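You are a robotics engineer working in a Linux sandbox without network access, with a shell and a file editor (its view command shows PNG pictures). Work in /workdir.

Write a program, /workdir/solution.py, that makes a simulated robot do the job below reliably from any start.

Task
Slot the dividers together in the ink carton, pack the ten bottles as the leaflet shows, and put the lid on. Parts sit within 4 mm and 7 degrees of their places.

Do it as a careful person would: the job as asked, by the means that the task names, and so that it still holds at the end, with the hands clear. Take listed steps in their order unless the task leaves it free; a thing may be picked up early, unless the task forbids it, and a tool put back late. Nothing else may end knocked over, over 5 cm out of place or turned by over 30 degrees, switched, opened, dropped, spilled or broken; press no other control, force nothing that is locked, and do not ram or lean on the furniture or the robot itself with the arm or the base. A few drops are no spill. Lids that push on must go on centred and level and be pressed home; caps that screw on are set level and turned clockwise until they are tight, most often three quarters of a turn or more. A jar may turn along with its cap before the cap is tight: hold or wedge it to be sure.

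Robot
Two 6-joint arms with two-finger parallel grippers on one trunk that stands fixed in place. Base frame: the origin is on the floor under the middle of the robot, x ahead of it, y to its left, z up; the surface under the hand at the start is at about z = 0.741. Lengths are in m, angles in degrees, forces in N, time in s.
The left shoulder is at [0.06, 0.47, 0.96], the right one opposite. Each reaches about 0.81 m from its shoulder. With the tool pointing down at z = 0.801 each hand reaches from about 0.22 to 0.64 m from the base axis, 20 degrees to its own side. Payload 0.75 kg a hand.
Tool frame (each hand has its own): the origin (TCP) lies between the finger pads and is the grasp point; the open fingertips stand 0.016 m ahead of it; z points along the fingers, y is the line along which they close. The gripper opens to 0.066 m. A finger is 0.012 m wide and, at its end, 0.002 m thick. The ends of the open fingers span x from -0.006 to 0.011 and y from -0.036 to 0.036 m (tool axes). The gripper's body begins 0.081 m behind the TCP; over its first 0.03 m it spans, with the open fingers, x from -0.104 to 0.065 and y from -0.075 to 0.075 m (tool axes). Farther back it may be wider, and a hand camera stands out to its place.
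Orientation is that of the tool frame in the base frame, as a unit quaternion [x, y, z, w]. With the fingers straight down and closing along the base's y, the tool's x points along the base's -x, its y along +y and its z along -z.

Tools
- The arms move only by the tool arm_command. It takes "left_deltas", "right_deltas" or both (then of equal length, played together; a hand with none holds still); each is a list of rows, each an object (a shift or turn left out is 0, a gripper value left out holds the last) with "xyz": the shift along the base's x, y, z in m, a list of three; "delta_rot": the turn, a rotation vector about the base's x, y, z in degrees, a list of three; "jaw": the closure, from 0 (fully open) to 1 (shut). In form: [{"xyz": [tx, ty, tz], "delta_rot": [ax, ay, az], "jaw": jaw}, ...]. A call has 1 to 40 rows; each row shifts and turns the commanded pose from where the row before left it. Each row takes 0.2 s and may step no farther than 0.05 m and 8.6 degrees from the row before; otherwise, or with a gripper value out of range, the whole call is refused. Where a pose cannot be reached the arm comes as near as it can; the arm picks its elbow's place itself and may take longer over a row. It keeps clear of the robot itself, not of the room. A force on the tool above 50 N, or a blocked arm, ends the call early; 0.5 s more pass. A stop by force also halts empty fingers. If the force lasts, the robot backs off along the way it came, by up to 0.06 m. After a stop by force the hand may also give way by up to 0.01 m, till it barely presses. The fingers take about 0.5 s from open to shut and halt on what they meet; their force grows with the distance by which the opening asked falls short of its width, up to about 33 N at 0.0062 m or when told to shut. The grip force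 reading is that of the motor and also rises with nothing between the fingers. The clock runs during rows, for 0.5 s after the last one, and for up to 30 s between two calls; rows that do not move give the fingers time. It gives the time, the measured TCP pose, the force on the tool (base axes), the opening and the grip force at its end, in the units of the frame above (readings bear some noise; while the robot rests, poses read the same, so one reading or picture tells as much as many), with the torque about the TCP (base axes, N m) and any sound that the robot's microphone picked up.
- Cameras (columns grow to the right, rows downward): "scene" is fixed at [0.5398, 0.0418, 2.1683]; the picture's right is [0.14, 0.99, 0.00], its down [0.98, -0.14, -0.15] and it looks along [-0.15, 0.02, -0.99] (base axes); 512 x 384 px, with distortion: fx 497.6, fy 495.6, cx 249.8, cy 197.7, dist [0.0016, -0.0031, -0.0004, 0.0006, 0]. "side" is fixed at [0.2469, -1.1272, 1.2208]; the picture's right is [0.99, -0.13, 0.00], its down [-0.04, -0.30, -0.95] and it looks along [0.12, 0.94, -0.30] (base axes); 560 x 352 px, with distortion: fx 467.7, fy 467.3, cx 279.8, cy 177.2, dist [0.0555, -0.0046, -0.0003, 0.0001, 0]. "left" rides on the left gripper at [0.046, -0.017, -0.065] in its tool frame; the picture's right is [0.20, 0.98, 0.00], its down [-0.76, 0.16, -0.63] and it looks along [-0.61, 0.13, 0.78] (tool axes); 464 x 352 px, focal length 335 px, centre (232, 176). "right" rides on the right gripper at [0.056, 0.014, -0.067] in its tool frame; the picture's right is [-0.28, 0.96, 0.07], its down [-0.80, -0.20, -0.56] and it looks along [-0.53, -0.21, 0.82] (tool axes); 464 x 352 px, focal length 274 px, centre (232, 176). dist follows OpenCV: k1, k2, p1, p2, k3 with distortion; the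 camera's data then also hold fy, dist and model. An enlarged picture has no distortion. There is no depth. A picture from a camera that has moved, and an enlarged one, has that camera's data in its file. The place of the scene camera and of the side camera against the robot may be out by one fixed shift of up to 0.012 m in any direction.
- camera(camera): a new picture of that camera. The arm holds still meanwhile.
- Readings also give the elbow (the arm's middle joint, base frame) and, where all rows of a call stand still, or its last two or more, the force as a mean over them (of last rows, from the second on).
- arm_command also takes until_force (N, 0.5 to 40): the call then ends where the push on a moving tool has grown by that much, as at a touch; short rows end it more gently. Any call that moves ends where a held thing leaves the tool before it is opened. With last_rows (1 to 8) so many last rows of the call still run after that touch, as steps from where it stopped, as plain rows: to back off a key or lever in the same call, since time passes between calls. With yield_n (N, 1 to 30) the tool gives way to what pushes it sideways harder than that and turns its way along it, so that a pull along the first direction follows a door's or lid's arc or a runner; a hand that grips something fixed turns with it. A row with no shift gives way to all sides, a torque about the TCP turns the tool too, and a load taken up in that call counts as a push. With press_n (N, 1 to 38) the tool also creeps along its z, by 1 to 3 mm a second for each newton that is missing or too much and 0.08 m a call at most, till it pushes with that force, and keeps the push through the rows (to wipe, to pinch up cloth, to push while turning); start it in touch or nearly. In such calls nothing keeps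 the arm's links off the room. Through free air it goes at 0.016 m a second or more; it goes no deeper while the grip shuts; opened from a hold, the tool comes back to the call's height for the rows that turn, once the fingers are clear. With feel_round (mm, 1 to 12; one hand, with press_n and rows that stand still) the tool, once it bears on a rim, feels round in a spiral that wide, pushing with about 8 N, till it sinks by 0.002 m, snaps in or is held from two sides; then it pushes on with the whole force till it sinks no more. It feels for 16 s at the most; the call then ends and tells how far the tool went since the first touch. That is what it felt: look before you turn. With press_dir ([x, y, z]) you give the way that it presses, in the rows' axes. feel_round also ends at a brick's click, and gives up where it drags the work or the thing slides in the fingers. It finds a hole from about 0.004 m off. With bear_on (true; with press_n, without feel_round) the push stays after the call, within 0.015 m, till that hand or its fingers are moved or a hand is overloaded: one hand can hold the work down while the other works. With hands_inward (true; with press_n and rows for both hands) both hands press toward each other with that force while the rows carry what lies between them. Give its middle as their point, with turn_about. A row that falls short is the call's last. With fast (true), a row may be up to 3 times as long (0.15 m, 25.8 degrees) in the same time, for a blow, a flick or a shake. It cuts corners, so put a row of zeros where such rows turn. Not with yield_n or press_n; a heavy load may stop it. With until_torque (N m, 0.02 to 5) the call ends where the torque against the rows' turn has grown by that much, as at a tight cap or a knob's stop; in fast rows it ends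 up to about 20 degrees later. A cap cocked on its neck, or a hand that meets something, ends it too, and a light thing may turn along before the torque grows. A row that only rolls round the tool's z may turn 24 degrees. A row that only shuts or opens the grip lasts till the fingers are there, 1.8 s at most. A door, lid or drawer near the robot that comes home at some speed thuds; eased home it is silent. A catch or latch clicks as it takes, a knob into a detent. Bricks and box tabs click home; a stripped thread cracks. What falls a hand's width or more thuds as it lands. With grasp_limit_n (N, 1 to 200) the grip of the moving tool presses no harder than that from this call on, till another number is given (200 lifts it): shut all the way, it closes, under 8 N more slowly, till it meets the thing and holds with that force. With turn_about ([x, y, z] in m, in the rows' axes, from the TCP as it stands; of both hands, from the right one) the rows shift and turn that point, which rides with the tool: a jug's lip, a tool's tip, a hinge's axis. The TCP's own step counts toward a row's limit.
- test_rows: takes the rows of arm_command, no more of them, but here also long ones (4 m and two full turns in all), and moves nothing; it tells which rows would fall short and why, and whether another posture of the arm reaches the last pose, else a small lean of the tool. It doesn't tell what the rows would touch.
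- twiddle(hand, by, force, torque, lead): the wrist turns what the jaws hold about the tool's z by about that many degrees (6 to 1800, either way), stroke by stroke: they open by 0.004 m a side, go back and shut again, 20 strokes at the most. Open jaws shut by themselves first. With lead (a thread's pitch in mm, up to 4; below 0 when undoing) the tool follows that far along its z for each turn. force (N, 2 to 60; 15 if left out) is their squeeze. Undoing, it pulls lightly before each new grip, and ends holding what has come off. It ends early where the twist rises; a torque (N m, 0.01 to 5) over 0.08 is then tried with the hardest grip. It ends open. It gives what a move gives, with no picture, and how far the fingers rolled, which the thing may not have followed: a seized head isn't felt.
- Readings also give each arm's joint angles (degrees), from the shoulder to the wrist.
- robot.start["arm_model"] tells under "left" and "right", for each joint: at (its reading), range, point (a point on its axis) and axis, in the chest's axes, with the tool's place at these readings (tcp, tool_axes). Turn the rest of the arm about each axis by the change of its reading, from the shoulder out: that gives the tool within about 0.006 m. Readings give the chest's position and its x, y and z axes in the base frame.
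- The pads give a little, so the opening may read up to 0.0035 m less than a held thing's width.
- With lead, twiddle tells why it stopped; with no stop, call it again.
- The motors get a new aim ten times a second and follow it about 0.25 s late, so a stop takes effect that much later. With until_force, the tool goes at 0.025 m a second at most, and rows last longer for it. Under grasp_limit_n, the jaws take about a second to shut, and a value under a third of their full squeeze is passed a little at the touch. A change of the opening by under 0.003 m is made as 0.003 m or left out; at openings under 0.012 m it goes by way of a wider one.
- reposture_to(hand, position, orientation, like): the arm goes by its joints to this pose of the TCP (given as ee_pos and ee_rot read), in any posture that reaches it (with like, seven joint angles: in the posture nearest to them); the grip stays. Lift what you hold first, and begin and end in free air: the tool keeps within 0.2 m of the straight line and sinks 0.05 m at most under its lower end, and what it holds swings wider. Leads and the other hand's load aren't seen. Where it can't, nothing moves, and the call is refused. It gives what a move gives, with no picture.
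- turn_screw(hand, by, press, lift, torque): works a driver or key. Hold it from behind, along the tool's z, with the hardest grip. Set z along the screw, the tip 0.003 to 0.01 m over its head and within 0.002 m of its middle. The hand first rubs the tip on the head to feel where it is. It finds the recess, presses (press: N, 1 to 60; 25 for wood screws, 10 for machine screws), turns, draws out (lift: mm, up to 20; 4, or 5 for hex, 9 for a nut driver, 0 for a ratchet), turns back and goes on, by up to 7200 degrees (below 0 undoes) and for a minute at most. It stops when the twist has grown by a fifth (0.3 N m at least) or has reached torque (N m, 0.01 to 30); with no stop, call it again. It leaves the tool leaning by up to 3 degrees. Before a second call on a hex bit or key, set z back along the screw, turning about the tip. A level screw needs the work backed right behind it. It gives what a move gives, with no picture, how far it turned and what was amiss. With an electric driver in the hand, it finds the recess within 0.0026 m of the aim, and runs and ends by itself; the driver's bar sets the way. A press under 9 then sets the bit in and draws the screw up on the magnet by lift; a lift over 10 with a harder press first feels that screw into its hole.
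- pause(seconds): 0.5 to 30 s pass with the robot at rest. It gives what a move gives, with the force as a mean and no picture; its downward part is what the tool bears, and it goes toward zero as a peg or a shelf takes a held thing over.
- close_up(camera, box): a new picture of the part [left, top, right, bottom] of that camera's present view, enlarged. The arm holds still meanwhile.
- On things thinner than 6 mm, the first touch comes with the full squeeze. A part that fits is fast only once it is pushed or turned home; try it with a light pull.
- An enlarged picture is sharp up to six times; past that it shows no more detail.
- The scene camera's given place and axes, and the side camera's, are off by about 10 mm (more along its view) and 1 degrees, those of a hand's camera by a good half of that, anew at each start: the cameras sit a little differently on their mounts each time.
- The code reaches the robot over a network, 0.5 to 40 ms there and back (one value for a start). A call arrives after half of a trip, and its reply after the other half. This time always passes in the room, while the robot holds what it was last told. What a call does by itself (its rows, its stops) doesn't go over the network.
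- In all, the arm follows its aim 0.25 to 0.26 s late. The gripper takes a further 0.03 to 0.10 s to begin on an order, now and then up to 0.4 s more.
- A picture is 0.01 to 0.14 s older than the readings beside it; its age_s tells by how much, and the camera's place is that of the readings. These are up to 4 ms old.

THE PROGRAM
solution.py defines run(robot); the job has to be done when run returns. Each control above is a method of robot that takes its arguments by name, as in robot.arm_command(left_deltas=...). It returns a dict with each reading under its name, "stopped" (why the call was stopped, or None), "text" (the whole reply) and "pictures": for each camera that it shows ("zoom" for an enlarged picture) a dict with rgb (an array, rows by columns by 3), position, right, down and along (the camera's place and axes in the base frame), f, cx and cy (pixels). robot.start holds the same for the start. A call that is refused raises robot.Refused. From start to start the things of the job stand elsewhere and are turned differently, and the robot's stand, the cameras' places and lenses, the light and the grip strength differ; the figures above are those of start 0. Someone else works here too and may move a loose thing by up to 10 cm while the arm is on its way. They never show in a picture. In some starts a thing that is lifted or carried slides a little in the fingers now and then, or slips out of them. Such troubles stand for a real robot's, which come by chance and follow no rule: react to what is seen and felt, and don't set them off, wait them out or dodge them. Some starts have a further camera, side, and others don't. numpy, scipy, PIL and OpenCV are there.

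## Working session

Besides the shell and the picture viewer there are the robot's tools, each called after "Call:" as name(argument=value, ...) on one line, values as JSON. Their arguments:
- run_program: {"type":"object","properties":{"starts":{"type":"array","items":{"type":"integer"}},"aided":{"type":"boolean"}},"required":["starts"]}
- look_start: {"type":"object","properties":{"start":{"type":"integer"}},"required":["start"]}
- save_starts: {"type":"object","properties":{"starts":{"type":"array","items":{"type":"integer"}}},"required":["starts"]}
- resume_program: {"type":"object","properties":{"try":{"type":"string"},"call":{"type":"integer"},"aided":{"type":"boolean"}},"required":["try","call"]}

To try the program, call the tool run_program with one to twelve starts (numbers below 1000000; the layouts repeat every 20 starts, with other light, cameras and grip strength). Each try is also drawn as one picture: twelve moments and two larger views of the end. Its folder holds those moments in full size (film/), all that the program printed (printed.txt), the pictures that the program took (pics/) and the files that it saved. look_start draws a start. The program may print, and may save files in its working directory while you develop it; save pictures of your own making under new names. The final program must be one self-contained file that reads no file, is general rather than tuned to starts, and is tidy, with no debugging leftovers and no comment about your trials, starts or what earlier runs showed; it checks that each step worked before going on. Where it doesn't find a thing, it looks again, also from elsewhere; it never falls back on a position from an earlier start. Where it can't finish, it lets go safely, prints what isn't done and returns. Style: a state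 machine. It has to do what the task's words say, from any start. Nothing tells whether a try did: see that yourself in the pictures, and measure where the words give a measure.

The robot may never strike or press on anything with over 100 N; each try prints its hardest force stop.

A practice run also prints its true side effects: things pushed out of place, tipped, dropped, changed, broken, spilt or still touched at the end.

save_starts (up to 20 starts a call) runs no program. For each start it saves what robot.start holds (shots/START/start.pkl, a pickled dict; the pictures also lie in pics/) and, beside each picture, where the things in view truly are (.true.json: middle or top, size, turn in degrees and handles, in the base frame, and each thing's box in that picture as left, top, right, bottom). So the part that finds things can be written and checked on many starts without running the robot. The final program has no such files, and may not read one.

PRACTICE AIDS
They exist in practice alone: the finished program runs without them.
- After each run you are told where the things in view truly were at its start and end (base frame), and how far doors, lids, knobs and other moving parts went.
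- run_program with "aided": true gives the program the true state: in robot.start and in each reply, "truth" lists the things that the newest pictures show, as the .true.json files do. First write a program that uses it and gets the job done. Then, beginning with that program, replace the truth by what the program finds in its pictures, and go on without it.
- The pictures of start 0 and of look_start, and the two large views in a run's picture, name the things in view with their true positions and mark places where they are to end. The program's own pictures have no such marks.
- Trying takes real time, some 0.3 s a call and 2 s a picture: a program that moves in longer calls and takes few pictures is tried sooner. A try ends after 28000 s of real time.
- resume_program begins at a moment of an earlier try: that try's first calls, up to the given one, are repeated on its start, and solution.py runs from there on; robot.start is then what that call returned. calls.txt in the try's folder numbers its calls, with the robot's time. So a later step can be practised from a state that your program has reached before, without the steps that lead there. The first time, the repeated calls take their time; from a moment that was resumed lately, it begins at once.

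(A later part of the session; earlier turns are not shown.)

```bash
cd /workdir; cat src/40_world*
```

```text
# ----------------------------------------------------------------------------------- the world

KNOWN = spread(0.01, 0.01, 0.01, 0.01, 0.01, 0.01)
SPOTTED = spread(5, 5, 0.1, 0.02, 0.02, 2.5)
ANYWHERE = spread(200, 200, 0.1, 0.02, 0.02, 30)
IN_RACK = spread(10, 0.5, 0.3, 0.5, 0.2, 0.4)
NUDGED = spread(1.5, 1.5, 0, 0, 0, 0.8)
SHOVED = spread(7, 7, 0, 0, 0, 4)
JOGGED = spread(0.6, 0.5, 0.1, 1, 0.1, 0.7)


class Thing:
    """A thing of the job. Its frame rides with the table, the rack, the carton or a hand.

    The anchor is where that frame lies in the thing: at its foot, under its side or in the grip.
    """

    def __init__(self, world, name, shape, frame=None):
        self.world, self.name, self.shape = world, name, shape
        self.frame = frame or Frame(world.belief, world.table, IDENTITY, KNOWN)
        self.own_scale = 1.0 if shape in (LEAFLET, OPEN_FINGERS) else None
        self.anchor, self.found, self.seat = IDENTITY, False, None

    def put(self, parent, local, sigma, anchor=IDENTITY):
        self.frame.put(parent, local @ anchor, sigma)
        self.anchor = anchor

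    @property
    def local(self):
        return self.frame.local @ inv(self.anchor)

    @property
    def pose(self):
        return self.frame.pose @ inv(self.anchor)

    @property
    def is_lying(self):
        return tilt_of(self.pose) > 60 * DEG

    @property
    def scale(self):
        return self.own_scale or self.world.scale


class World:
    """Finds the things in pictures and keeps their estimate up to date."""

    def __init__(self):
        self.belief = Belief()
        self.size_span = self.belief.add([0.03])
        self.table = Frame(self.belief, None, shift(z=0.741), spread(0, 0, 8, 0, 0, 0))
        self.table_edge = self.last_loss = None
        self.leaflet, self.carton = Thing(self, "leaflet", LEAFLET), Thing(self, "carton", CARTON)
        self.lid, self.rack = Thing(self, "lid", LID), Thing(self, "rack", RACK)
        self.long_divider = Thing(self, "long divider", LONG_DIVIDER)
        self.short_dividers = [Thing(self, "short divider", SHORT_DIVIDER) for _ in SLOTS]
        self.dividers = [self.long_divider] + self.short_dividers
        self.bottles = [Thing(self, "bottle", None) for _ in range(10)]
        self.things = [self.carton, self.lid, self.rack] + self.dividers + self.bottles + [self.leaflet]

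    @property
    def scale(self):
        return 0.985 + self.belief.mean[self.size_span][0]

    def sized(self, x=0.0, y=0.0, z=0.0):
        """A shift that is given in the shapes' millimetres."""
        return shift(*(np.multiply(value, MM * self.scale) for value in (x, y, z)))

    @property
    def bottle_side(self):
        """The anchor of a bottle that lies on the table."""
        return self.sized(BODY_RADIUS, 0, np.mean(LABEL_HEIGHTS)) @ turn("y", -np.pi / 2)

    def solids(self, *apart_from):
        return [(thing.shape, thing.pose @ stretch(thing.scale))
                for thing in self.things if thing.found and thing not in apart_from]

    def distance(self, points, solids, far=0.1):
        """How far points are from the nearest of the solids, up to a limit."""
        nearest = np.full(points.shape[:-1], far)
        for shape, pose in solids:
            near = np.hypot(points[..., 0] - pose[0, 3], points[..., 1] - pose[1, 3]) < shape.extent + far
            if near.any():
                nearest[near] = np.minimum(nearest[near], distance_to(shape, carry(inv(pose), points[near])))
        return nearest

    def riders(self, frame):
        return [thing for thing in self.things if thing.found and thing.frame.parent is frame]

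    def bottles_of(self, ink):
        return [bottle for bottle in self.bottles if bottle.found and bottle.shape is BOTTLES[ink]]

    def holder_of(self, thing):
        """What stands on the table with the thing in it; else the thing itself."""
        return next((holder for holder in (self.carton, self.rack) if thing.frame.parent is holder.frame), thing)

    # Following things that have been found.

    def relation(self, picture, thing):
        """The Jacobian of a thing's own step against the camera, and of its scale."""
        jacobian = np.zeros((7, len(self.belief.mean)))
        jacobian[:6] = own_steps(thing.pose, thing.frame.linearise()[1] - picture.frame.linearise()[1])
        jacobian[6, self.size_span] = thing.own_scale is None
        return jacobian

    def match(self, picture, thing):
        jacobian = self.relation(picture, thing)
        return match_outline(picture, thing.shape, thing.pose, thing.scale,
                             jacobian @ self.belief.cov @ jacobian.T, self.solids(thing))

    def absorb(self, picture, thing, match):
        seen = inv(picture.frame.pose) @ match.pose

        def model():
            miss = to_step(inv(picture.frame.pose @ seen) @ thing.pose)
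            return np.r_[miss, thing.scale - match.scale], self.relation(picture, thing)

        self.belief.absorb(model, match.info, match.pull)

    def measure(self, picture, thing, *doubts):
        """The quality of a thing's match where it is thought to be: 0 if it is not there, None if out of sight.

        The doubts, smallest first, are how far it may have moved since it was last seen. A larger
        one is taken only where it explains the picture clearly better.
        """
        cov, best, bar = self.belief.cov, None, GOOD_MATCH
        for doubt in doubts or [KNOWN]:
            self.belief.cov = cov.copy()
            thing.frame.loosen(doubt)
            match = self.match(picture, thing)
            if match and match.quality >= bar:
                best, bar = (match, self.belief.cov), match.quality + 0.08
            bar = max(bar, SURE_MATCH)
            if match is None or bar > 0.88:
                break
        self.belief.cov = best[1] if best else cov
        if best:
            self.absorb(picture, thing, best[0])
        return best[0].quality if best else None if match is None else 0

    def measure_with_contents(self, picture, holder):
        """Measures a thing on the table and what stands in it; gives the outcome for each."""
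        seen = {holder: self.measure(picture, holder, NUDGED, SHOVED)}
        doubts = [JOGGED] if seen[holder] == 0 else [JOGGED, 4 * JOGGED]
        for thing in self.riders(holder.frame):
            seen[thing] = self.measure(picture, thing, *doubts)
        return seen

    def measure_afresh(self, picture, thing, parent, places, margin, sigma, anchor=IDENTITY):
        """Puts a thing near that one of the places on a parent frame which the picture bears out best.

        A later place must do better by the margin. If none fits, the thing is left at the first.
        Gives what measure gives.
        """
        best, bar = None, GOOD_MATCH
        for place in places:
            thing.put(parent, place, sigma, anchor)
            match = self.match(picture, thing)
            if match and match.quality >= bar:
                best, bar = (match, place), match.quality + margin
            if bar > 0.95:
                break
        thing.put(parent, best[1] if best else places[0], sigma, anchor)
        if best:
            self.absorb(picture, thing, best[0])
        return best[0].quality if best else None if match is None else 0

    def slide_along(self, picture, divider):
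        """Finds how far along its slot a divider stands; its long edges would fit anywhere."""
        places = divider.local @ shift(np.array([0, -7, 7, -14, 14, -21, 21]) * MM)
        return self.measure_afresh(picture, divider, self.rack.frame, places, 0.02, np.minimum(IN_RACK, 5 * JOGGED))

    def learn_camera(self, picture):
        """Corrects a hand's camera by the things near it, provided that they agree on where it is."""
        def distance(thing):
            return norm((thing.pose - picture.frame.pose)[:3, 3]) - thing.shape.extent

        picture.classify(self.table.pose[2, 3])
        near = sorted((thing for thing in self.things if thing.found and len(thing.shape.edges)
                       and distance(thing) < 0.4), key=distance)
        belief = self.belief
        outcomes = [(GOOD_MATCH, belief.mean, belief.cov)]
        for attempt in range(8):
            belief.mean, belief.cov = outcomes[0][1].copy(), outcomes[0][2].copy()
            self.align(picture)
            qualities = [self.measure(picture, thing) for thing in near]
            agreement = np.mean([GOOD_MATCH] + [quality for quality in qualities if quality is not None])
            outcomes.append((agreement, belief.mean, belief.cov))
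            if agreement > 0.72 - 0.02 * attempt:
                break
            RANDOM.shuffle(near)
        agreement, belief.mean, belief.cov = max(outcomes, key=lambda outcome: outcome[0])
        return agreement > GOOD_MATCH

    def align(self, picture):
        """Brings a camera that may be several degrees off into line, by the things' colours."""
        camera, twists = picture.frame.linearise()
        jacobian = own_steps(camera, twists)
        root, solids = root_of(jacobian @ self.belief.cov @ jacobian.T), self.solids()

        def score(guesses, _):
            undo = camera @ inv(to_pose(guesses @ root.T)) @ inv(camera)
            return sum(picture.resemblance(shape, undo @ pose) * (1 if len(shape.drums) else 3)
                       for shape, pose in solids) - 0.02 * np.sum(guesses ** 2, axis=1)

        best = camera @ to_pose(root @ anneal(score, 6, 2500, 200, 12))

        def model():
            pose, twists = picture.frame.linearise()
            return to_step(inv(best) @ pose), own_steps(pose, twists)

        moves = [own_steps(shift(x, y, 0.3), np.eye(6))[:2] for x, y, _ in 0.08 * radials(3)]
        self.belief.absorb(model, sum(move.T @ move for move in moves) / (6 * MM) ** 2, np.zeros(6))

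    # Finding things.

    def is_plausible(self, guess):
        return guess.resemblance >= GOOD_RESEMBLANCE and self.inside_table(guess.pose[:2, 3]) > -0.08

    def is_taken(self, pose, *apart_from):
        """Whether something that has been found already stands at this place."""
        return any(distance_to(shape, (inv(other) @ raised(pose, 2 * MM))[:3, 3]) < 8 * MM
                   for shape, other in self.solids(*apart_from))

    def try_out(self, picture, thing, pose, parent, sigma, anchor=IDENTITY):
        """The Match of a thing whose anchor is supposed to be near this pose, if its edges bear that out."""
        thing.put(parent, inv(parent.pose) @ pose @ inv(anchor), sigma, anchor)
        match = self.match(picture, thing)
        return match if match and match.quality >= (HALF_HIDDEN_MATCH if thing is self.rack else SURE_MATCH) else None

    def lose(self, thing):
        """Forgets a thing, so that it is looked for anew. What is packed stays with the carton."""
        thing.found, thing.seat, self.last_loss = False, None, thing.pose[:2, 3]
        thing.put(self.table, on_ground(thing.pose), KNOWN)
        if thing is self.rack:
            for divider in self.riders(thing.frame):
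                self.lose(divider)

    def stand(self, picture, thing, match, anchor=IDENTITY):
        """Enters a thing that has been found on the table."""
        thing.put(self.table, on_ground(match.pose @ anchor) @ inv(anchor), ANYWHERE, anchor)
        self.absorb(picture, thing, match)
        thing.found = True

    def search(self, picture):
        """Looks through a picture for all things that have not been found."""
        picture.classify(self.table.pose[2, 3])
        if self.table_edge is None:
            self.trace_table(picture)
        if not self.leaflet.found:
            self.search_leaflet(picture)
        for thing in (self.lid, self.carton, self.rack):
            if not thing.found:
                self.search_block(picture, thing)
        self.search_bottles(picture)
        missing = [divider for divider in self.dividers if not divider.found]
        if self.rack.found and missing:
            for divider in missing:
                self.search_rack(picture, divider)
            if len(missing) > 1 and not self.riders(self.rack.frame):
                self.lose(self.rack)

    def search_leaflet(self, picture):
        guesses = [guess for scale in (0.88, 0.96, 1.04) for guess in
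                   likely_poses(picture, LEAFLET, self.table.pose, scale, np.arange(-35, 36, 7) * DEG, 2, 0.05)]
        best = max(guesses, key=lambda guess: guess.resemblance, default=None)
        if best and best.resemblance > 0.55:
            self.leaflet.own_scale, info = float(best.scale), np.diag([1e5, 1e5, 0, 0, 0, 1e4, 0])
            self.stand(picture, self.leaflet, Match(best.pose, best.scale, info, np.zeros(7), best.resemblance, 0))

    def search_block(self, picture, thing):
        yaws, riders, tried = yaw_of(thing.pose) + np.arange(-85, 90, 10) * DEG, self.riders(thing.frame), []
        for guess in likely_poses(picture, thing.shape, self.table.pose, self.scale, yaws, 12):
            if self.is_plausible(guess) and not self.is_taken(guess.pose, *riders):
                for thing.shape in (FULL_RACK, RACK) if thing is self.rack else (thing.shape,):
                    match = self.try_out(picture, thing, guess.pose, self.table, SPOTTED)
                    if match:
                        tried.append((guess.resemblance + 2 * match.quality, match))
        if tried:
            self.stand(picture, thing, max(tried, key=lambda entry: entry[0])[1])
        else:
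            thing.put(self.table, shift(-1) @ turn("z", yaws.mean()), KNOWN)

    def bottle_guesses(self, picture, ink):
        """Guesses at where a bottle stands or lies, each with the bottle's anchor."""
        standing = likely_poses(picture, BOTTLES[ink], self.table.pose, self.scale, np.zeros(1), 14)
        lying = likely_poses(picture, FALLEN_BOTTLES[ink], self.table.pose, self.scale, np.arange(0, 360, 15) * DEG, 40)
        return ([(guess, IDENTITY) for guess in standing]
                + [(guess._replace(pose=pose), self.bottle_side) for guess in lying for pose in guess.pose @ HALF_TURNS])

    def search_bottles(self, picture):
        def missing(ink):
            return next((bottle for bottle in self.bottles
                         if not bottle.found and bottle.name in ("bottle", f"{ink} bottle")), None)

        tried = []
        for ink in filter(missing, INKS):
            missing(ink).shape = BOTTLES[ink]
            for guess, anchor in self.bottle_guesses(picture, ink):
                if self.is_plausible(guess) and not self.is_taken(guess.pose):
                    match = self.try_out(picture, missing(ink), guess.pose, self.table, SPOTTED * [1, 1, 1, 1, 1, 3], anchor)
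                    if match:
                        tried.append((guess.resemblance + 2 * match.quality, ink, anchor, picture.frame.pose, match))
        for _, ink, anchor, camera, match in sorted(tried, key=lambda entry: -entry[0]):
            bottle, match = missing(ink), match._replace(pose=picture.frame.pose @ inv(camera) @ match.pose)
            if bottle and not self.is_taken(match.pose @ anchor):
                bottle.name, bottle.shape = f"{ink} bottle", BOTTLES[ink]
                self.stand(picture, bottle, match, anchor)

    def search_rack(self, picture, divider):
        slots = [slot for slot in self.rack.pose @ self.sized(0, RACK_SLOTS, RACK_FLOOR)
                 if all(abs((inv(slot) @ other.pose)[1, 3]) > 0.01 for other in self.riders(self.rack.frame))]
        tried = [(self.try_out(picture, divider, pose, self.rack.frame, IN_RACK), pose)
                 for slot in slots for pose in slot @ turn("x", np.array([0, -5, 5]) * DEG)]
        tried = [entry for entry in tried if entry[0]]
        if tried:
            match, pose = max(tried, key=lambda entry: entry[0].quality - tilt_of(entry[1]))
            divider.put(self.rack.frame, inv(self.rack.pose) @ pose, IN_RACK)
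            self.absorb(picture, divider, match)
            self.slide_along(picture, divider)
            divider.found = True

    def trace_table(self, picture):
        """Notes how far the table's top reaches."""
        x, y = np.meshgrid(np.arange(0.1, 0.8, 0.004), np.arange(-0.7, 0.7, 0.004))
        spots = carry(inv(picture.frame.pose) @ self.table.pose, np.stack([x, y, 0 * x], axis=-1))
        bare = (picture.lookup(picture.colours["table"], picture.project(spots)) > 0.6).astype(np.uint8)
        labels = cv2.connectedComponents(cv2.morphologyEx(bare, cv2.MORPH_OPEN, np.ones((7, 7))))[1]
        largest = labels == 1 + np.bincount(labels.ravel(), minlength=2)[1:].argmax()
        if largest.any():
            self.table_edge = cv2.convexHull(np.column_stack([x[largest], y[largest]]).astype(np.float32))[:, 0]

    def inside_table(self, points):
        """How far inside the table's edge the points lie."""
        inward = unit(np.roll(self.table_edge, -1, axis=0) - self.table_edge)[:, ::-1] * [-1, 1]
        return np.min(points[..., :2] @ inward.T - np.sum(inward * self.table_edge, axis=1), axis=-1)

    def read_leaflet(self, picture):
        """The inks of the leaflet's three bottle steps in their order, or None if not legible."""
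        def sample(*patch):
            points = carry(inv(picture.frame.pose) @ self.leaflet.pose,
                           on_leaflet(*patch, 20) * MM * self.leaflet.scale)
            pixels = picture.project(points)
            return np.log(picture.lookup(picture.rgb, pixels) + 6), picture.lookup(picture.clear, pixels) > 0

        paper, clear = sample(-210, 210, 10, 280)
        if not self.leaflet.found or clear.sum() < 40:
            return None
        paper, shown = np.percentile(paper[clear], 70, axis=0), []
        for patch in ((122, 157, 232, 264), (-172, -148, 136, 170), (-51, -12, 129, 166)):
            tone, clear = sample(*patch)
            red, green, blue = (tone - paper).T
            inks = (red - green > 0.5, blue - red > 0.4, (green < -0.9) & (np.abs(red - blue) < 0.25))
            shown.append(np.mean(np.array(inks) & clear, axis=1))
        ranked = sorted((-np.array(shown)[range(3), order].sum(), order)
                        for order in itertools.permutations(range(3)))
        return [INKS[k] for k in ranked[0][1]] if ranked[1][0] - ranked[0][0] > 0.15 else None
```

```bash
cd /workdir; cat src/50_arm* src/60_plan*
```

```text
# ------------------------------------------------------------------------------------- the arms

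JOINT_SIGNS = {"left": np.array([-1, 1, 1, -1, 1, -1]), "right": np.ones(6)}
LOWEST_JOINTS = np.array([-110, -70, 36, -125, 20, -165]) * DEG
HIGHEST_JOINTS = np.array([110, 68, 160, 125, 112, 165]) * DEG
FULL_GAP, APPROACH = 0.066, 0.07
PLATFORM_FRONT, PLATFORM_TOP, COLUMN_RADIUS = 0.179, 0.837, 0.112
SAG = np.array([0, -1.3, -0.5, 0, 0.2, 0]) * DEG
TOOL_PLAY = spread(0.2, 0.2, 0.2, 0.05, 0.05, 0.05)


class Setback(Exception):
    """A step did not go as planned."""


def camera_pose(shot):
    pose = np.eye(4)
    pose[:3] = np.column_stack([shot["right"], shot["down"], shot["along"], shot["position"]])
    return to_pose(to_step(pose))


def slack(reading):
    """How far friction makes the joints trail their aim; at the shoulder it grows with the reach."""
    return np.array([0.09, 0.75 + 1.05 * norm(joint_frames(reading)[-1][:2, 3]), 0.35, 0.08, 0.22, 0.09]) * DEG


def gap_between(balls, others):
    distances = norm(balls[0][..., None, :] - others[0], axis=-1)
    return np.min(distances - balls[1][:, None] - others[1], axis=(-2, -1))


class Arm:
    """One arm with its hand and camera. Poses that go in or out are true ones, not readings."""

    def __init__(self, robot, world, side):
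        self.robot, self.world, self.side, self.partner = robot, world, side, None
        belief = world.belief
        self.joints = ToolFrame(belief, Frame(belief, None, SHOULDERS[side], spread(10, 4, 1.5, 0.4, 0.4, 0)))
        self.tool = Frame(belief, self.joints, IDENTITY, TOOL_PLAY)
        self.take_readings(robot.start)
        mount = inv(self.as_read(self.joints.reading)) @ camera_pose(robot.start["pictures"][side])
        self.camera = Frame(belief, self.tool, mount, spread(5, 5, 8, 0.7, 0.7, 0.7))
        self.wish = self.heading = self.sag = self.command = None
        self.start_afresh()

    @property
    def pose(self):
        return self.tool.pose

    @property
    def intent(self):
        """Where the tool would come to rest if nothing were in its way."""
        return self.joints.frames_at(self.wish)[-1]

    def as_read(self, reading):
        """The tool pose that the robot itself reckons from joint readings."""
        return SHOULDERS[self.side] @ joint_frames(reading)[-1]

    def start_afresh(self):
        """At the start and after a stop, the robot's command is what holds the arm where it is."""
        self.wish, self.heading, self.sag = self.joints.reading, np.zeros(6), SAG
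        self.command = self.as_read(self.wish + SAG)

    def take_readings(self, reply):
        angles = np.delete(reply[f"{self.side}_joint angles"], 2) * DEG * JOINT_SIGNS[self.side]
        tool = joint_frames(angles)[-1]
        tool[:3, 3] = reply[f"{self.side}_ee_pos"] - SHOULDERS[self.side][:3, 3]
        self.joints.reading, self.gap = joints_for(tool), reply[f"{self.side}_finger_gap"]
        self.world.belief.reset(self.tool.span, TOOL_PLAY)

    # What the arm can do.

    def strain(self, poses):
        """A cost that grows toward the joints' limits, and is infinite beyond them."""
        q = self.joints.reading_for(poses)
        room = np.minimum(q - LOWEST_JOINTS, HIGHEST_JOINTS - q)
        return np.where(np.all(room > 0, axis=-1), np.sum(ramp(room, 20 * DEG, 0) ** 2, axis=-1), np.inf)

    def bearing(self, poses):
        """The direction of places as seen from the shoulder."""
        way = poses[..., :2, 3] - SHOULDERS[self.side][:2, 3]
        return np.arctan2(way[..., 1], way[..., 0])

    def body(self, gap):
        """The hand as balls in the tool frame: their centres and radii."""
        fingers = finger_points(gap).reshape(-1, 3)
        balls = [(x, y, -93, 15) for x in (-12, 12) for y in range(-64, 65, 16)]
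        balls += [(-10, 0, -125, 35), (0, 0, -160, 35), (0, 0, -200, 40),
                  (-60, 0, -125, 22), (-85, 0, -118, 29), (-100, 0, -110, 28)]
        balls = np.vstack([np.multiply(balls, MM), np.r_[(self.camera.nominal @ shift(z=-0.012))[:3, 3], 0.02]])
        return np.vstack([fingers, balls[:, :3]]), np.r_[np.zeros(len(fingers)), balls[:, 3]]

    def balls(self, reading):
        """The hand and the forearm at these joint readings, as balls in the base frame."""
        frames, (centres, radii) = self.joints.frames_at(reading), self.body(0)
        forearm = np.linspace(frames[2][:3, 3], frames[3][:3, 3], 8)
        return np.vstack([carry(frames[-1], centres[radii > 0]), forearm]), np.r_[radii[radii > 0], np.full(8, 0.04)]

    def clearance(self, poses, gap, solids):
        """The least distance from the hand, at each of these poses, to the table, the solids and the robot.

        The robot guards its own body by the pose as read, not by the true one.
        """
        centres, radii = self.body(gap)
        points = carry(poses, centres)
        x, y, z = np.moveaxis(carry(self.as_read(self.joints.reading_for(poses)), centres), -1, 0)
        distances = [points[..., 2] - self.world.table.pose[2, 3], self.world.distance(points, solids),
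                     np.maximum(x - PLATFORM_FRONT, z - PLATFORM_TOP),
                     np.hypot(x - SHOULDERS[self.side][0, 3], y - SHOULDERS[self.side][1, 3]) - COLUMN_RADIUS]
        return np.min(np.min(distances, axis=0) - radii, axis=-1)

    def elbow_room(self, poses, solids):
        """The open hand's clearance, also from the other arm as that stands now."""
        centres, radii = self.body(FULL_GAP)
        apart = gap_between((carry(poses, centres), radii), self.partner.balls(self.partner.joints.reading))
        return np.minimum(self.clearance(poses, FULL_GAP, solids), apart)

    def hulls(self):
        """Convex parts of the arm, for what they hide from a camera."""
        frames, cube = self.joints.frames_at(self.joints.reading), np.column_stack(grid(*[(-1, 1)] * 3))
        parts = [np.vstack([carry(a, 0.04 * cube), carry(b, 0.04 * cube)])
                 for a, b in itertools.pairwise([frames[1], frames[2], frames[3], self.pose @ shift(z=-0.13)])]
        for middle, half in (((0, 0, -93), (30, 77, 14)), ((-75, 0, -115), (43, 24, 28))):
            parts.append(carry(self.pose, (middle + cube * half) * MM))
        return parts + [carry(self.camera.pose @ shift(z=-0.012), 0.014 * cube)]

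    def fingers(self):
        return [carry(self.pose, finger) for finger in finger_points(self.gap)]

    # Moving.

    def drive(self, wishes, gap=None, rest=0, **options):
        """Sends rows for the joint readings that are wished, allowing for each joint's sag and friction."""
        rows = []
        for wish in wishes:
            self.heading = np.where(np.abs(wish - self.wish) > 0.03 * DEG, np.sign(wish - self.wish), self.heading)
            self.sag = SAG + (self.sag - SAG) * np.exp(-np.abs(wish - self.wish).max() / (40 * DEG))
            command = self.as_read(wish + self.sag + self.heading * slack(wish))
            step = step_between(self.command, command)
            parts = 1 + int(max(norm(step[:3]) / 0.049, norm(step[3:]) / (8.5 * DEG)))
            rows += [{"xyz": (step[:3] / parts).tolist(), "delta_rot": (step[3:] / parts / DEG).tolist()}] * parts
            self.wish, self.command = wish, command
        rows += [{}] * rest
        if gap is not None:
            rows[0] = dict(rows[0], jaw=float(np.clip(1 - gap / FULL_GAP, 0, 1)))
        for first in range(0, len(rows), 40):
            reply = self.robot.arm_command(**{f"{self.side}_deltas": rows[first:first + 40]}, **options)
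            self.take_readings(reply)
            trouble = reply["stopped"] or next((key for key in reply if "out of reach" in key), None)
            if trouble:
                self.start_afresh()
                raise Setback(f"the {self.side} arm stopped: {trouble}")

    def learn(self, start, wishes):
        """Corrects the sag by how far a free move missed, unless the shoulder has merely stuck."""
        miss, heading = self.wish - self.joints.reading, self.heading[1]
        one_way = np.all(np.diff(wishes[:, 1], prepend=start[1]) * heading > -0.03 * DEG)
        followed = one_way and (self.joints.reading - start)[1] * heading > 0.3 * DEG
        miss[1] *= followed or miss[1] * heading > 0
        self.sag, self.wish = self.sag + miss, self.joints.reading

    def readings_along(self, start, end, pace):
        step = step_between(start, end)
        count = 1 + int(max(norm(step[:3]) / pace, norm(step[3:]) / (6 * DEG)))
        parts = np.outer(np.arange(1, count + 1) / count, step)
        poses = to_pose(parts) @ start
        poses[:, :3, 3] = start[:3, 3] + parts[:, :3]
        return self.joints.reading_for(poses)

    def follow(self, readings, touching=False, **options):
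        """Leads the joints through these readings. Free moves teach how far they trail their aim."""
        if np.isnan(readings).any():
            raise Setback(f"a pose is out of the {self.side} arm's reach")
        start = self.joints.reading
        self.drive(readings, **options)
        if not touching:
            if norm(step_between(self.pose, self.intent)[:3]) > 0.03:
                raise Setback(f"the {self.side} arm is held back")
            self.learn(start, np.array(readings))

    def go(self, goal, pace=0.025, **options):
        """Goes in a straight line; pace is the length of a row."""
        self.follow(self.readings_along(self.intent, goal, pace), **options)

    def swayed(self, pose, offset):
        """The pose in which the waist and the wrist, which have little friction, shift a load by a level offset."""
        out, aside = turn("z", -self.bearing(pose))[:2, :2] @ offset
        radius = norm((pose - SHOULDERS[self.side])[:2, 3])
        return self.joints.frames_at(self.joints.reading_for(pose) + [aside / radius, 0, 0, 0, -out / 0.25, 0])[-1]

    def wiggle(self, goal, width=1.5 * MM):
        """Goes to a pose that is near, while the load is swayed to all sides."""
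        poses = [self.swayed(goal, width * np.sin([2 * phase, phase])) for phase in np.linspace(0, 2 * np.pi, 13)]
        self.follow(self.joints.reading_for(np.array(poses)), touching=True)

    def settle(self, goal, tip=np.zeros(3), tolerance=0.6 * MM, tries=5):
        """Nudges a point of the tool frame to where it is at the goal, at the height that it has.

        The shoulder, which has by far the most friction, stays as it is.
        """
        allowed = np.r_[tolerance, tolerance, spread(0, 0, 1.2, 0.8, 0.8, 0.4)[2:]]
        reluctance = np.diag((np.array([1.5, 0.01, 1, 1.5, 1.5, 2]) * DEG) ** -2.0)
        for _ in range(tries):
            miss = step_between(self.pose @ shift(*tip), goal @ shift(*tip)) * [1, 1, 0, 1, 1, 1]
            if norm(miss[:2]) > 0.02:
                raise Setback(f"the {self.side} arm is held back")
            if np.all(np.abs(miss) < allowed * [1, 1, 1, 1.5, 1.5, 1]):
                return
            twists = joint_twists(self.joints.frames_at(self.joints.reading))
            jacobian = own_steps(shift(*carry(self.pose, tip)[0]), twists) / allowed[:, None]
            nudge = np.linalg.solve(jacobian.T @ jacobian + reluctance, jacobian.T @ (miss / allowed))
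            self.follow([self.wish + 0.8 * nudge])

    def reach(self, goal, gap):
        """Goes to a grasp; the last part of the way runs along the fingers."""
        if np.any(np.abs(to_step(inv(self.pose) @ goal @ shift(z=-APPROACH))) > spread(20, 20, 20, 10, 10, 10)):
            self.travel(goal @ shift(z=-APPROACH))
        self.go(goal @ shift(z=-0.045), gap=gap)
        self.go(goal @ shift(z=-0.027), pace=0.01)
        self.settle(goal @ shift(z=-0.027), tolerance=2 * MM)
        self.go(goal @ shift(z=-0.005), pace=0.01)
        self.go(goal, pace=0.005)
        self.settle(goal, tolerance=1 * MM, tries=3)

    def withdraw(self):
        self.wish = self.joints.reading
        self.go(self.pose @ shift(z=-0.03), pace=0.01)
        self.go(self.pose @ shift(z=0.03 - APPROACH), gap=FULL_GAP, rest=1)

    def travel(self, goal, room=0.015, **options):
        """Goes to a pose in free air, over whatever stands between."""
        start, held = self.intent, self.world.riders(self.tool)
        solids, routes = self.world.solids(*held), []
        for rise, inward in itertools.product((0, 0.02, 0.04, 0.07, 0.11), (0, 25 * DEG)):
            level = max(start[2, 3], goal[2, 3]) + rise
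            ends = [raised(end, min(level - end[2, 3], 2 * rise)) for end in (start, goal)]
            up, down = self.readings_along(start, ends[0], 0.03), self.readings_along(ends[1], goal, 0.03)
            swing = self.joints.reading_for(ends[1]) - up[-1]
            if np.isnan(np.vstack([up, swing, down])).any():
                continue
            count = 2 + int(np.max((np.abs(swing) + 2 * inward) / (np.array([4, 4, 6, 6, 6, 7]) * DEG)))
            share = np.arange(1, count + 1)[:, None] / count
            across = up[-1] + share * swing + np.sin(np.pi * share) * inward * np.array([0, -0.8, 1, 0, -0.2, 0])
            poses = self.joints.frames_at(across)[-1]
            clearance = self.elbow_room(poses, solids).min()
            for thing in held:
                skin = carry(poses @ thing.frame.local, self.world.scale * skin_of(thing.shape))
                clearance = min(clearance, self.world.distance(skin, solids).min())
            routes.append((clearance, np.vstack([up, across, down]) if rise else across))
            if clearance >= room:
                break
        clearance, readings = max(routes, key=lambda route: route[0], default=(0, None))
        if clearance <= 2 * MM:
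            raise Setback(f"the {self.side} arm has no free way")
        self.follow(readings, **options)

    def rise(self):
        """Goes straight up until the hand and its load are above the things."""
        height = self.world.table.pose[2, 3] + 0.17 - self.pose[2, 3]
        if height > 0:
            self.wish = self.joints.reading
            readings = self.readings_along(self.pose, raised(self.pose, height), 0.01)
            readings = readings[np.isfinite(readings).all(axis=1)]
            if len(readings):
                self.follow(readings, touching=True)

    def park(self):
        """Goes to the robot's side, clear of the other arm and of the scene camera's view."""
        side = np.sign(SHOULDERS[self.side][1, 3])
        goal = shift(0.22, 0.68 * side, 1.03) @ turn("z", 0.9 * side) @ POINTING_DOWN
        if norm(step_between(self.pose, goal)[:3]) > 0.06:
            self.travel(goal, room=0.04)

    def set_gap(self, gap, force=200, rest=1):
        self.drive([self.wish], gap=gap, rest=rest, grasp_limit_n=force)

    def viewpoint(self, place, distance=0.2, tilt=0.0, swerve=0.0, roll=0.0):
        """A pose from which the camera sees a place past the fingers, as near to the wish as may be."""
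        farther, tilts, share = grid((0, 0.04, 0.08, 0.14, 0.22), np.arange(-20, 61, 10) * DEG, (1, 0.6, 0.2))
        poses = (shift(*place[:3, 3]) @ turn("z", self.bearing(place)) @ turn("y", -tilts)
< truncated lines 283-299 >
...       """An enlarged part of a camera's view, given in shares of its width and height."""
        height, width = self.robot.start["pictures"][camera]["rgb"].shape[:2]
        box = [round(left * width), round(top * height), round((left + part) * width), round((top + part) * height)]
        return self.robot.close_up(camera=camera, box=box)["pictures"]["zoom"]

    def develop(self, shot, frame):
        picture = Picture(shot, frame)
        for arm in self.arms:
            doubt = np.sqrt(np.diag(self.world.belief.cov)[arm.camera.span][:3].max())
            for hull in arm.fingers() + ([] if frame is arm.camera else arm.hulls()):
                picture.cover(hull, 1.2 * MM + 1.5 * doubt)
        return picture

    def from_hand(self, arm, with_fingers=False):
        shot = self.shot(arm.side)
        arm.joints.reading = joints_for(inv(SHOULDERS[arm.side]) @ camera_pose(shot) @ inv(arm.camera.nominal))
        if with_fingers:
            self.world.measure(Picture(shot, arm.camera), Thing(self.world, "fingers", OPEN_FINGERS, arm.tool))
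        return self.develop(shot, arm.camera)

    def close_look(self, arm, place, *view, with_fingers=False):
        """Takes a hand to a viewpoint for a picture of a place; None if it has no such viewpoint."""
        goal = None if self.world.riders(arm.tool) else arm.viewpoint(place, *view)
        if goal is None:
            return None
        arm.travel(goal, room=0.04, gap=FULL_GAP, rest=1)
        return self.from_hand(arm, with_fingers)

    def overview(self):
        """The scene camera's whole view at nearly three times its plain sharpness."""
        corners = itertools.product((0, 0.328, 0.656), repeat=2)
        tiles = [self.shot("scene", left, top, 0.344) for left, top in corners]
        return self.develop(stitch(self.shot("scene"), tiles), self.scene)


# ------------------------------------------------------------------------------------ planning

CARRYING_HEIGHT = 0.106
HALF_TURNS = turn("z", np.array([0, np.pi]))
ANY_TURN = turn("z", np.arange(0, 360, 10) * DEG)

BETWEEN_PADS = spread(4, 0.1, 5, 0.3, 8, 0.25)
DANGLING = spread(4, 0.5, 5, 5, 6, 2)

Handling = namedtuple("Handling", "grips costs symmetries width opening force play")
Move = namedtuple("Move", "cost arm thing handling grip symmetry base place seat")


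def pinch(places, tilts):
    """Tool poses with the middle of the pads at these places, leaning by so many degrees in the pads' plane."""
    return places @ turn("y", -tilts * DEG) @ POINTING_DOWN @ shift(-2.7 * MM, 0, -8 * MM)


class Planner:
    """Chooses the arm, the grip and the place for each move.

    With a variety above zero it also takes grips that are not the cheapest.
    """

    def __init__(self, world, arms):
        self.world, self.arms = world, arms
        self.variety = 0

    def handlings(self, thing, packing):
        """The ways to hold a thing."""
        world, sized = self.world, self.world.sized
        tilts = np.arange(-40, 41, 10)
        if thing in world.bottles:
            low, best, high = (45, 55, 115) if thing.is_lying else (-20, 10, 35 if packing else 60)
            tilts = np.arange(low, high + 1, 5)
            yield Handling(pinch(sized(z=BOTTLE_HEIGHT - 9.5), tilts), ((tilts - best) / 20) ** 2,
                           HALF_TURNS if thing.is_lying else ANY_TURN, 2 * CAP_RADIUS * MM, 0.036, 200, BETWEEN_PADS)
            if thing.is_lying and not packing:
                heights, tilts = grid((40, 28, 16), np.arange(45, 140, 10))
                yield Handling(pinch(sized(z=heights), tilts), 1 + ((tilts - 65) / 30) ** 2 + ((heights - 40) / 15) ** 2,
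                               HALF_TURNS, 2 * BODY_RADIUS * MM, 0.052, 200, BETWEEN_PADS)
        elif thing is world.carton:
            side, along, tilts = grid(np.arange(4), (0, -30, 30, -60, 60), np.arange(-50, 51, 10))
            on_end = side % 2
            places = turn("z", side * np.pi / 2) @ sized(
                along / (1 + 1.4 * on_end), (np.where(on_end, *CARTON_SIZE[:2]) - WALL) / 2, CARTON_SIZE[2] - 13)
            yield Handling(pinch(places, tilts), (tilts / 35) ** 2 + (along / 20) ** 2 + 1.5 * on_end,
                           HALF_TURNS, WALL * MM, 0.02, 15, DANGLING)
        elif thing is world.lid:
            rolls, tilts = grid(tilts, tilts)
            yield Handling(pinch(sized(z=HANDLE_HEIGHT) @ turn("x", rolls * DEG), tilts),
                           (tilts / 20) ** 2 + (rolls / 12) ** 2, HALF_TURNS, 2 * HANDLE_RADIUS * MM, 0.03, 200, DANGLING)
        else:
            offset, opening = (0, 0.028) if thing is world.long_divider else (-20, 0.016)
            yield Handling(pinch(sized(offset, 0, CARD_HEIGHT - 12), tilts), (tilts / 20) ** 2,
                           HALF_TURNS, CARD_THICKNESS * MM, opening, 200, BETWEEN_PADS)

    def stance(self, thing):
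        """The pose of a thing, with a divider that leans in its slot taken as upright."""
        return raised(on_ground(thing.pose), thing.pose[2, 3]) if thing in self.world.dividers else thing.pose

    def awkwardness(self, arm, tools, gap, solids):
        """The cost of taking a thing up, or putting it down, at each of these tool poses."""
        roll = np.nan_to_num(arm.joints.reading_for(tools)[..., [3, 5]])
        cost = (arm.strain(tools) + arm.strain(tools @ shift(z=-APPROACH))
                + arm.strain(raised(tools, CARRYING_HEIGHT)) + np.sum((roll / [0.8, 2.2]) ** 2, axis=-1))
        possible = np.isfinite(cost)
        if possible.any():
            way = tools[possible][:, None] @ shift(z=-np.array([0, 0.02, APPROACH]))
            clearance = arm.clearance(way, gap, solids).min(axis=1)
            cost[possible] += np.where(clearance > 1.5 * MM, 4 * ramp(clearance, 9 * MM, 1.5 * MM) ** 2, np.inf)
        return cost

    def best_move(self, thing, base, places, extra=0.0):
        """The cheapest Move of a thing to one of the places on a base frame, or None."""
        packing = base is self.world.carton.frame
        solids, best = self.world.solids(thing), None
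        for arm, handling in itertools.product(self.arms, self.handlings(thing, packing)):
            taking = self.awkwardness(arm, self.stance(thing) @ handling.symmetries @ handling.grips[:, None],
                                      handling.opening, solids)
            taking += (handling.costs + self.variety * RANDOM.random(len(taking)))[:, None]
            taking += self.variety * (RANDOM.random() + RANDOM.random(len(handling.symmetries)))
            for k in np.argsort(taking.min(axis=1)):
                if taking[k].min() + np.min(extra) >= (best.cost if best else np.inf):
                    break
                ends = places[:, None] @ handling.symmetries
                costs = (taking[k].min() + np.reshape(extra, (-1, 1))
                         + self.awkwardness(arm, base.pose @ ends @ handling.grips[k], handling.opening, solids))
                choice = np.unravel_index(costs.argmin(), costs.shape)
                if costs[choice] < (best.cost if best else np.inf):
                    best = Move(costs[choice], arm, thing, handling, handling.grips[k],
                                handling.symmetries[taking[k].argmin()], base, ends[choice],
                                places[choice[0]] if packing else None)
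        return best

    def steadying(self, move):
        """The cost, and the grip on the long divider, for the other hand to keep it up during a move."""
        helper, divider = move.arm.partner, self.world.long_divider
        along, tilts, flips = grid((-85, -75, -45, 45, 75, 85), np.arange(-50, 51, 10), (0, np.pi))
        grips = pinch(self.world.sized(along, 0, CARD_HEIGHT - 6) @ turn("z", flips), tilts)
        tools = divider.pose @ grips
        costs = self.awkwardness(helper, tools, 0.028, self.world.solids(divider)) + (tilts / 50) ** 2
        end = move.base.pose @ move.place @ move.grip
        worker = [move.arm.balls(move.arm.joints.reading_for(pose)) for pose in
                  [end @ shift(z=-APPROACH), *raised(end, np.linspace(0, CARRYING_HEIGHT, 4))]]
        for k in np.flatnonzero(np.isfinite(costs)):
            apart = min(gap_between(helper.balls(helper.joints.reading_for(tools[k])), balls) for balls in worker)
            costs[k] += 6 * ramp(apart, 0.06, 0.015) ** 2 if apart > 0.015 else np.inf
        return costs.min(), grips[costs.argmin()]

    def rack_pull(self):
        """The shift that takes the rack far enough from the robot's body for a hand to get at all dividers."""
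        rack = self.world.rack
        arm, away = self.nearest_arm(rack), rack.pose[:3, 1] * np.sign(rack.pose[0, 1])
        handling = next(self.handlings(self.world.short_dividers[0], True))
        places = [self.stance(divider) @ handling.symmetries for divider in self.world.riders(rack.frame)]
        for length in (0, 0.02, 0.033):
            tools = [shift(*(length - 0.008) * away) @ place @ handling.grips[:, None] for place in places]
            if all(self.awkwardness(arm, choices, handling.opening, []).min() < 4 for choices in tools):
                break
        return length * away

    def effort(self, arm, places, tilts):
        """The cost of working above places with the best of these outward tilts."""
        above = shift(places[..., 0, 3], places[..., 1, 3], self.world.table.pose[2, 3] + 0.18)
        above = above @ turn("z", arm.bearing(places))
        return np.min([arm.strain(pinch(above, tilt)) + (tilt / 25) ** 2 for tilt in tilts], axis=0)

    def nearest_arm(self, thing):
        return min(self.arms, key=lambda arm: norm((thing.pose - SHOULDERS[arm.side])[:2, 3]))

    def crowding(self, shape, places, solids):
        """How near the solids come to a shape that is put at each of these places on the table."""
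        distances = np.full(len(places), 0.2)
        for other, pose in solids:
            near = norm(places[:, :2, 3] - pose[:2, 3], axis=1) < shape.extent + other.extent + 0.06
            points = carry(inv(places[near] @ stretch(self.world.scale)) @ pose, skin_of(other)[::2])
            points[..., 2] = 1 * MM
            distances[near] = np.minimum(distances[near], distance_to(shape, points).min(axis=1))
        return distances

    def work_place(self):
        """Where on the table the carton is best packed, and the bottles that are in the way there."""
        world = self.world
        x, y, yaw = grid(np.arange(0.25, 0.48, 0.02), np.arange(-0.16, 0.17, 0.02), np.arange(0, 180, 15) * DEG)
        places = np.vstack([[world.carton.frame.local], shift(x, y) @ turn("z", yaw)])
        slots = places[:, None] @ world.sized(SLOTS[:2])
        cells = places[:, None] @ world.sized(*grid((-2 * CELL_PITCH, 2 * CELL_PITCH), (-22, 22)))
        cost = (2 * self.effort(self.nearest_arm(world.rack), slots, [0]).max(axis=1)
                + self.effort(self.nearest_arm(world.lid), places, [0]))
        helper = self.nearest_arm(world.rack).partner
        cost += 12 * np.sin(yaw_of(places) - helper.bearing(places)) ** 4
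        for arm in self.arms:
            share = np.mean([self.nearest_arm(bottle) is arm for bottle in world.bottles])
            cost += (0.3 + 2 * share) * self.effort(arm, cells, range(0, 31, 5)).clip(max=20).mean(axis=1)
        margin = world.inside_table(carry(places, border(*CARTON_SIZE[:2], 300) * MM * world.scale)).min(axis=1)
        cost += np.where(margin > 8 * MM, 2 * ramp(margin, 0.035, 0.008) ** 2, np.inf)
        cost[0] -= 1.5
        places, cost = places[np.isfinite(cost)], cost[np.isfinite(cost)]
        if not len(places):
            raise Setback("there is no place on the table where both hands reach the carton")
        room = self.crowding(CARTON, places, world.solids(world.carton, *world.bottles))
        bottles = [bottle for bottle in world.bottles if bottle.found]
        in_the_way = np.array([self.crowding(CARTON, places, [(bottle.shape, bottle.pose)]) < 0.012
                               for bottle in bottles])
        cost += np.where(room > 0.012, ramp(room, 0.04, 0.012), 100) + 0.8 * in_the_way.sum(axis=0)
        return places[cost.argmin()], list(itertools.compress(bottles, in_the_way[:, cost.argmin()]))

    def move_aside(self, thing, goals=None, reserved=None):
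        """A Move of a thing to a free spot on the table, from which one grip can take it on to a goal.

        A bottle that lies is set upright, or failing that is laid down with its cap toward the robot.
        """
        world = self.world
        yaws = [0] if thing in world.bottles and not thing.is_lying else np.arange(0, 180, 30) * DEG
        x, y, yaw = grid(np.arange(0.22, 0.66, 0.025), np.arange(-0.6, 0.62, 0.025), yaws)
        places = shift(x, y) @ turn("z", yaw)
        solids = world.solids(thing) + ([] if reserved is None else [(CARTON, reserved)])
        room = self.crowding(thing.shape, places, solids)
        margin = world.inside_table(carry(places, skin_of(thing.shape))).min(axis=1)
        way = norm(places[:, :2, 3] - thing.pose[:2, 3], axis=1)
        cost = np.min([self.effort(arm, places, [tilt]) + (0 if goals is None else self.effort(arm, goals, [tilt]).min())
                       for arm in self.arms for tilt in range(0, 31, 5)], axis=0)
        cost = 2 * cost + np.where((room > 0.018) & (margin > 0.02) & (way > 0.03), 2 * ramp(room, 0.06, 0.018) + way, np.inf)
        choices = [(places, cost)]
        if thing.is_lying:
            choices.append((places @ turn("z", 105 * DEG) @ inv(world.bottle_side),
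                            np.where(np.minimum(room, margin) > 0.06, cost + 4 * np.abs(yaw - 75 * DEG), np.inf)))
        for places, cost in choices:
            order = np.argsort(cost)[:np.isfinite(cost).sum()]
            for first in range(0, min(len(order), 100 * len(yaws) + 200), 30):
                some = order[first:first + 30]
                move = self.best_move(thing, world.table, places[some], cost[some])
                if move:
                    return move
        return None

    def detour(self, things, goals):
        """A Move after which one of these things is easier to get at: of the thing, or of a bottle beside it."""
        world = self.world
        moves = [move for thing in things if thing not in world.dividers and (move := self.move_aside(thing, goals))]
        neighbours = [(min(self.crowding(bottle.shape, bottle.pose[None], [(thing.shape, thing.pose)])[0]
                           for thing in things), bottle)
                      for bottle in world.riders(world.table) if bottle in world.bottles and bottle not in things]
        for distance, bottle in sorted(neighbours, key=lambda entry: entry[0]):
            if not moves and distance < 0.08 and (move := self.move_aside(bottle, reserved=on_ground(things[0].pose))):
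                moves = [move]
        return min(moves, key=lambda move: move.cost, default=None)
```

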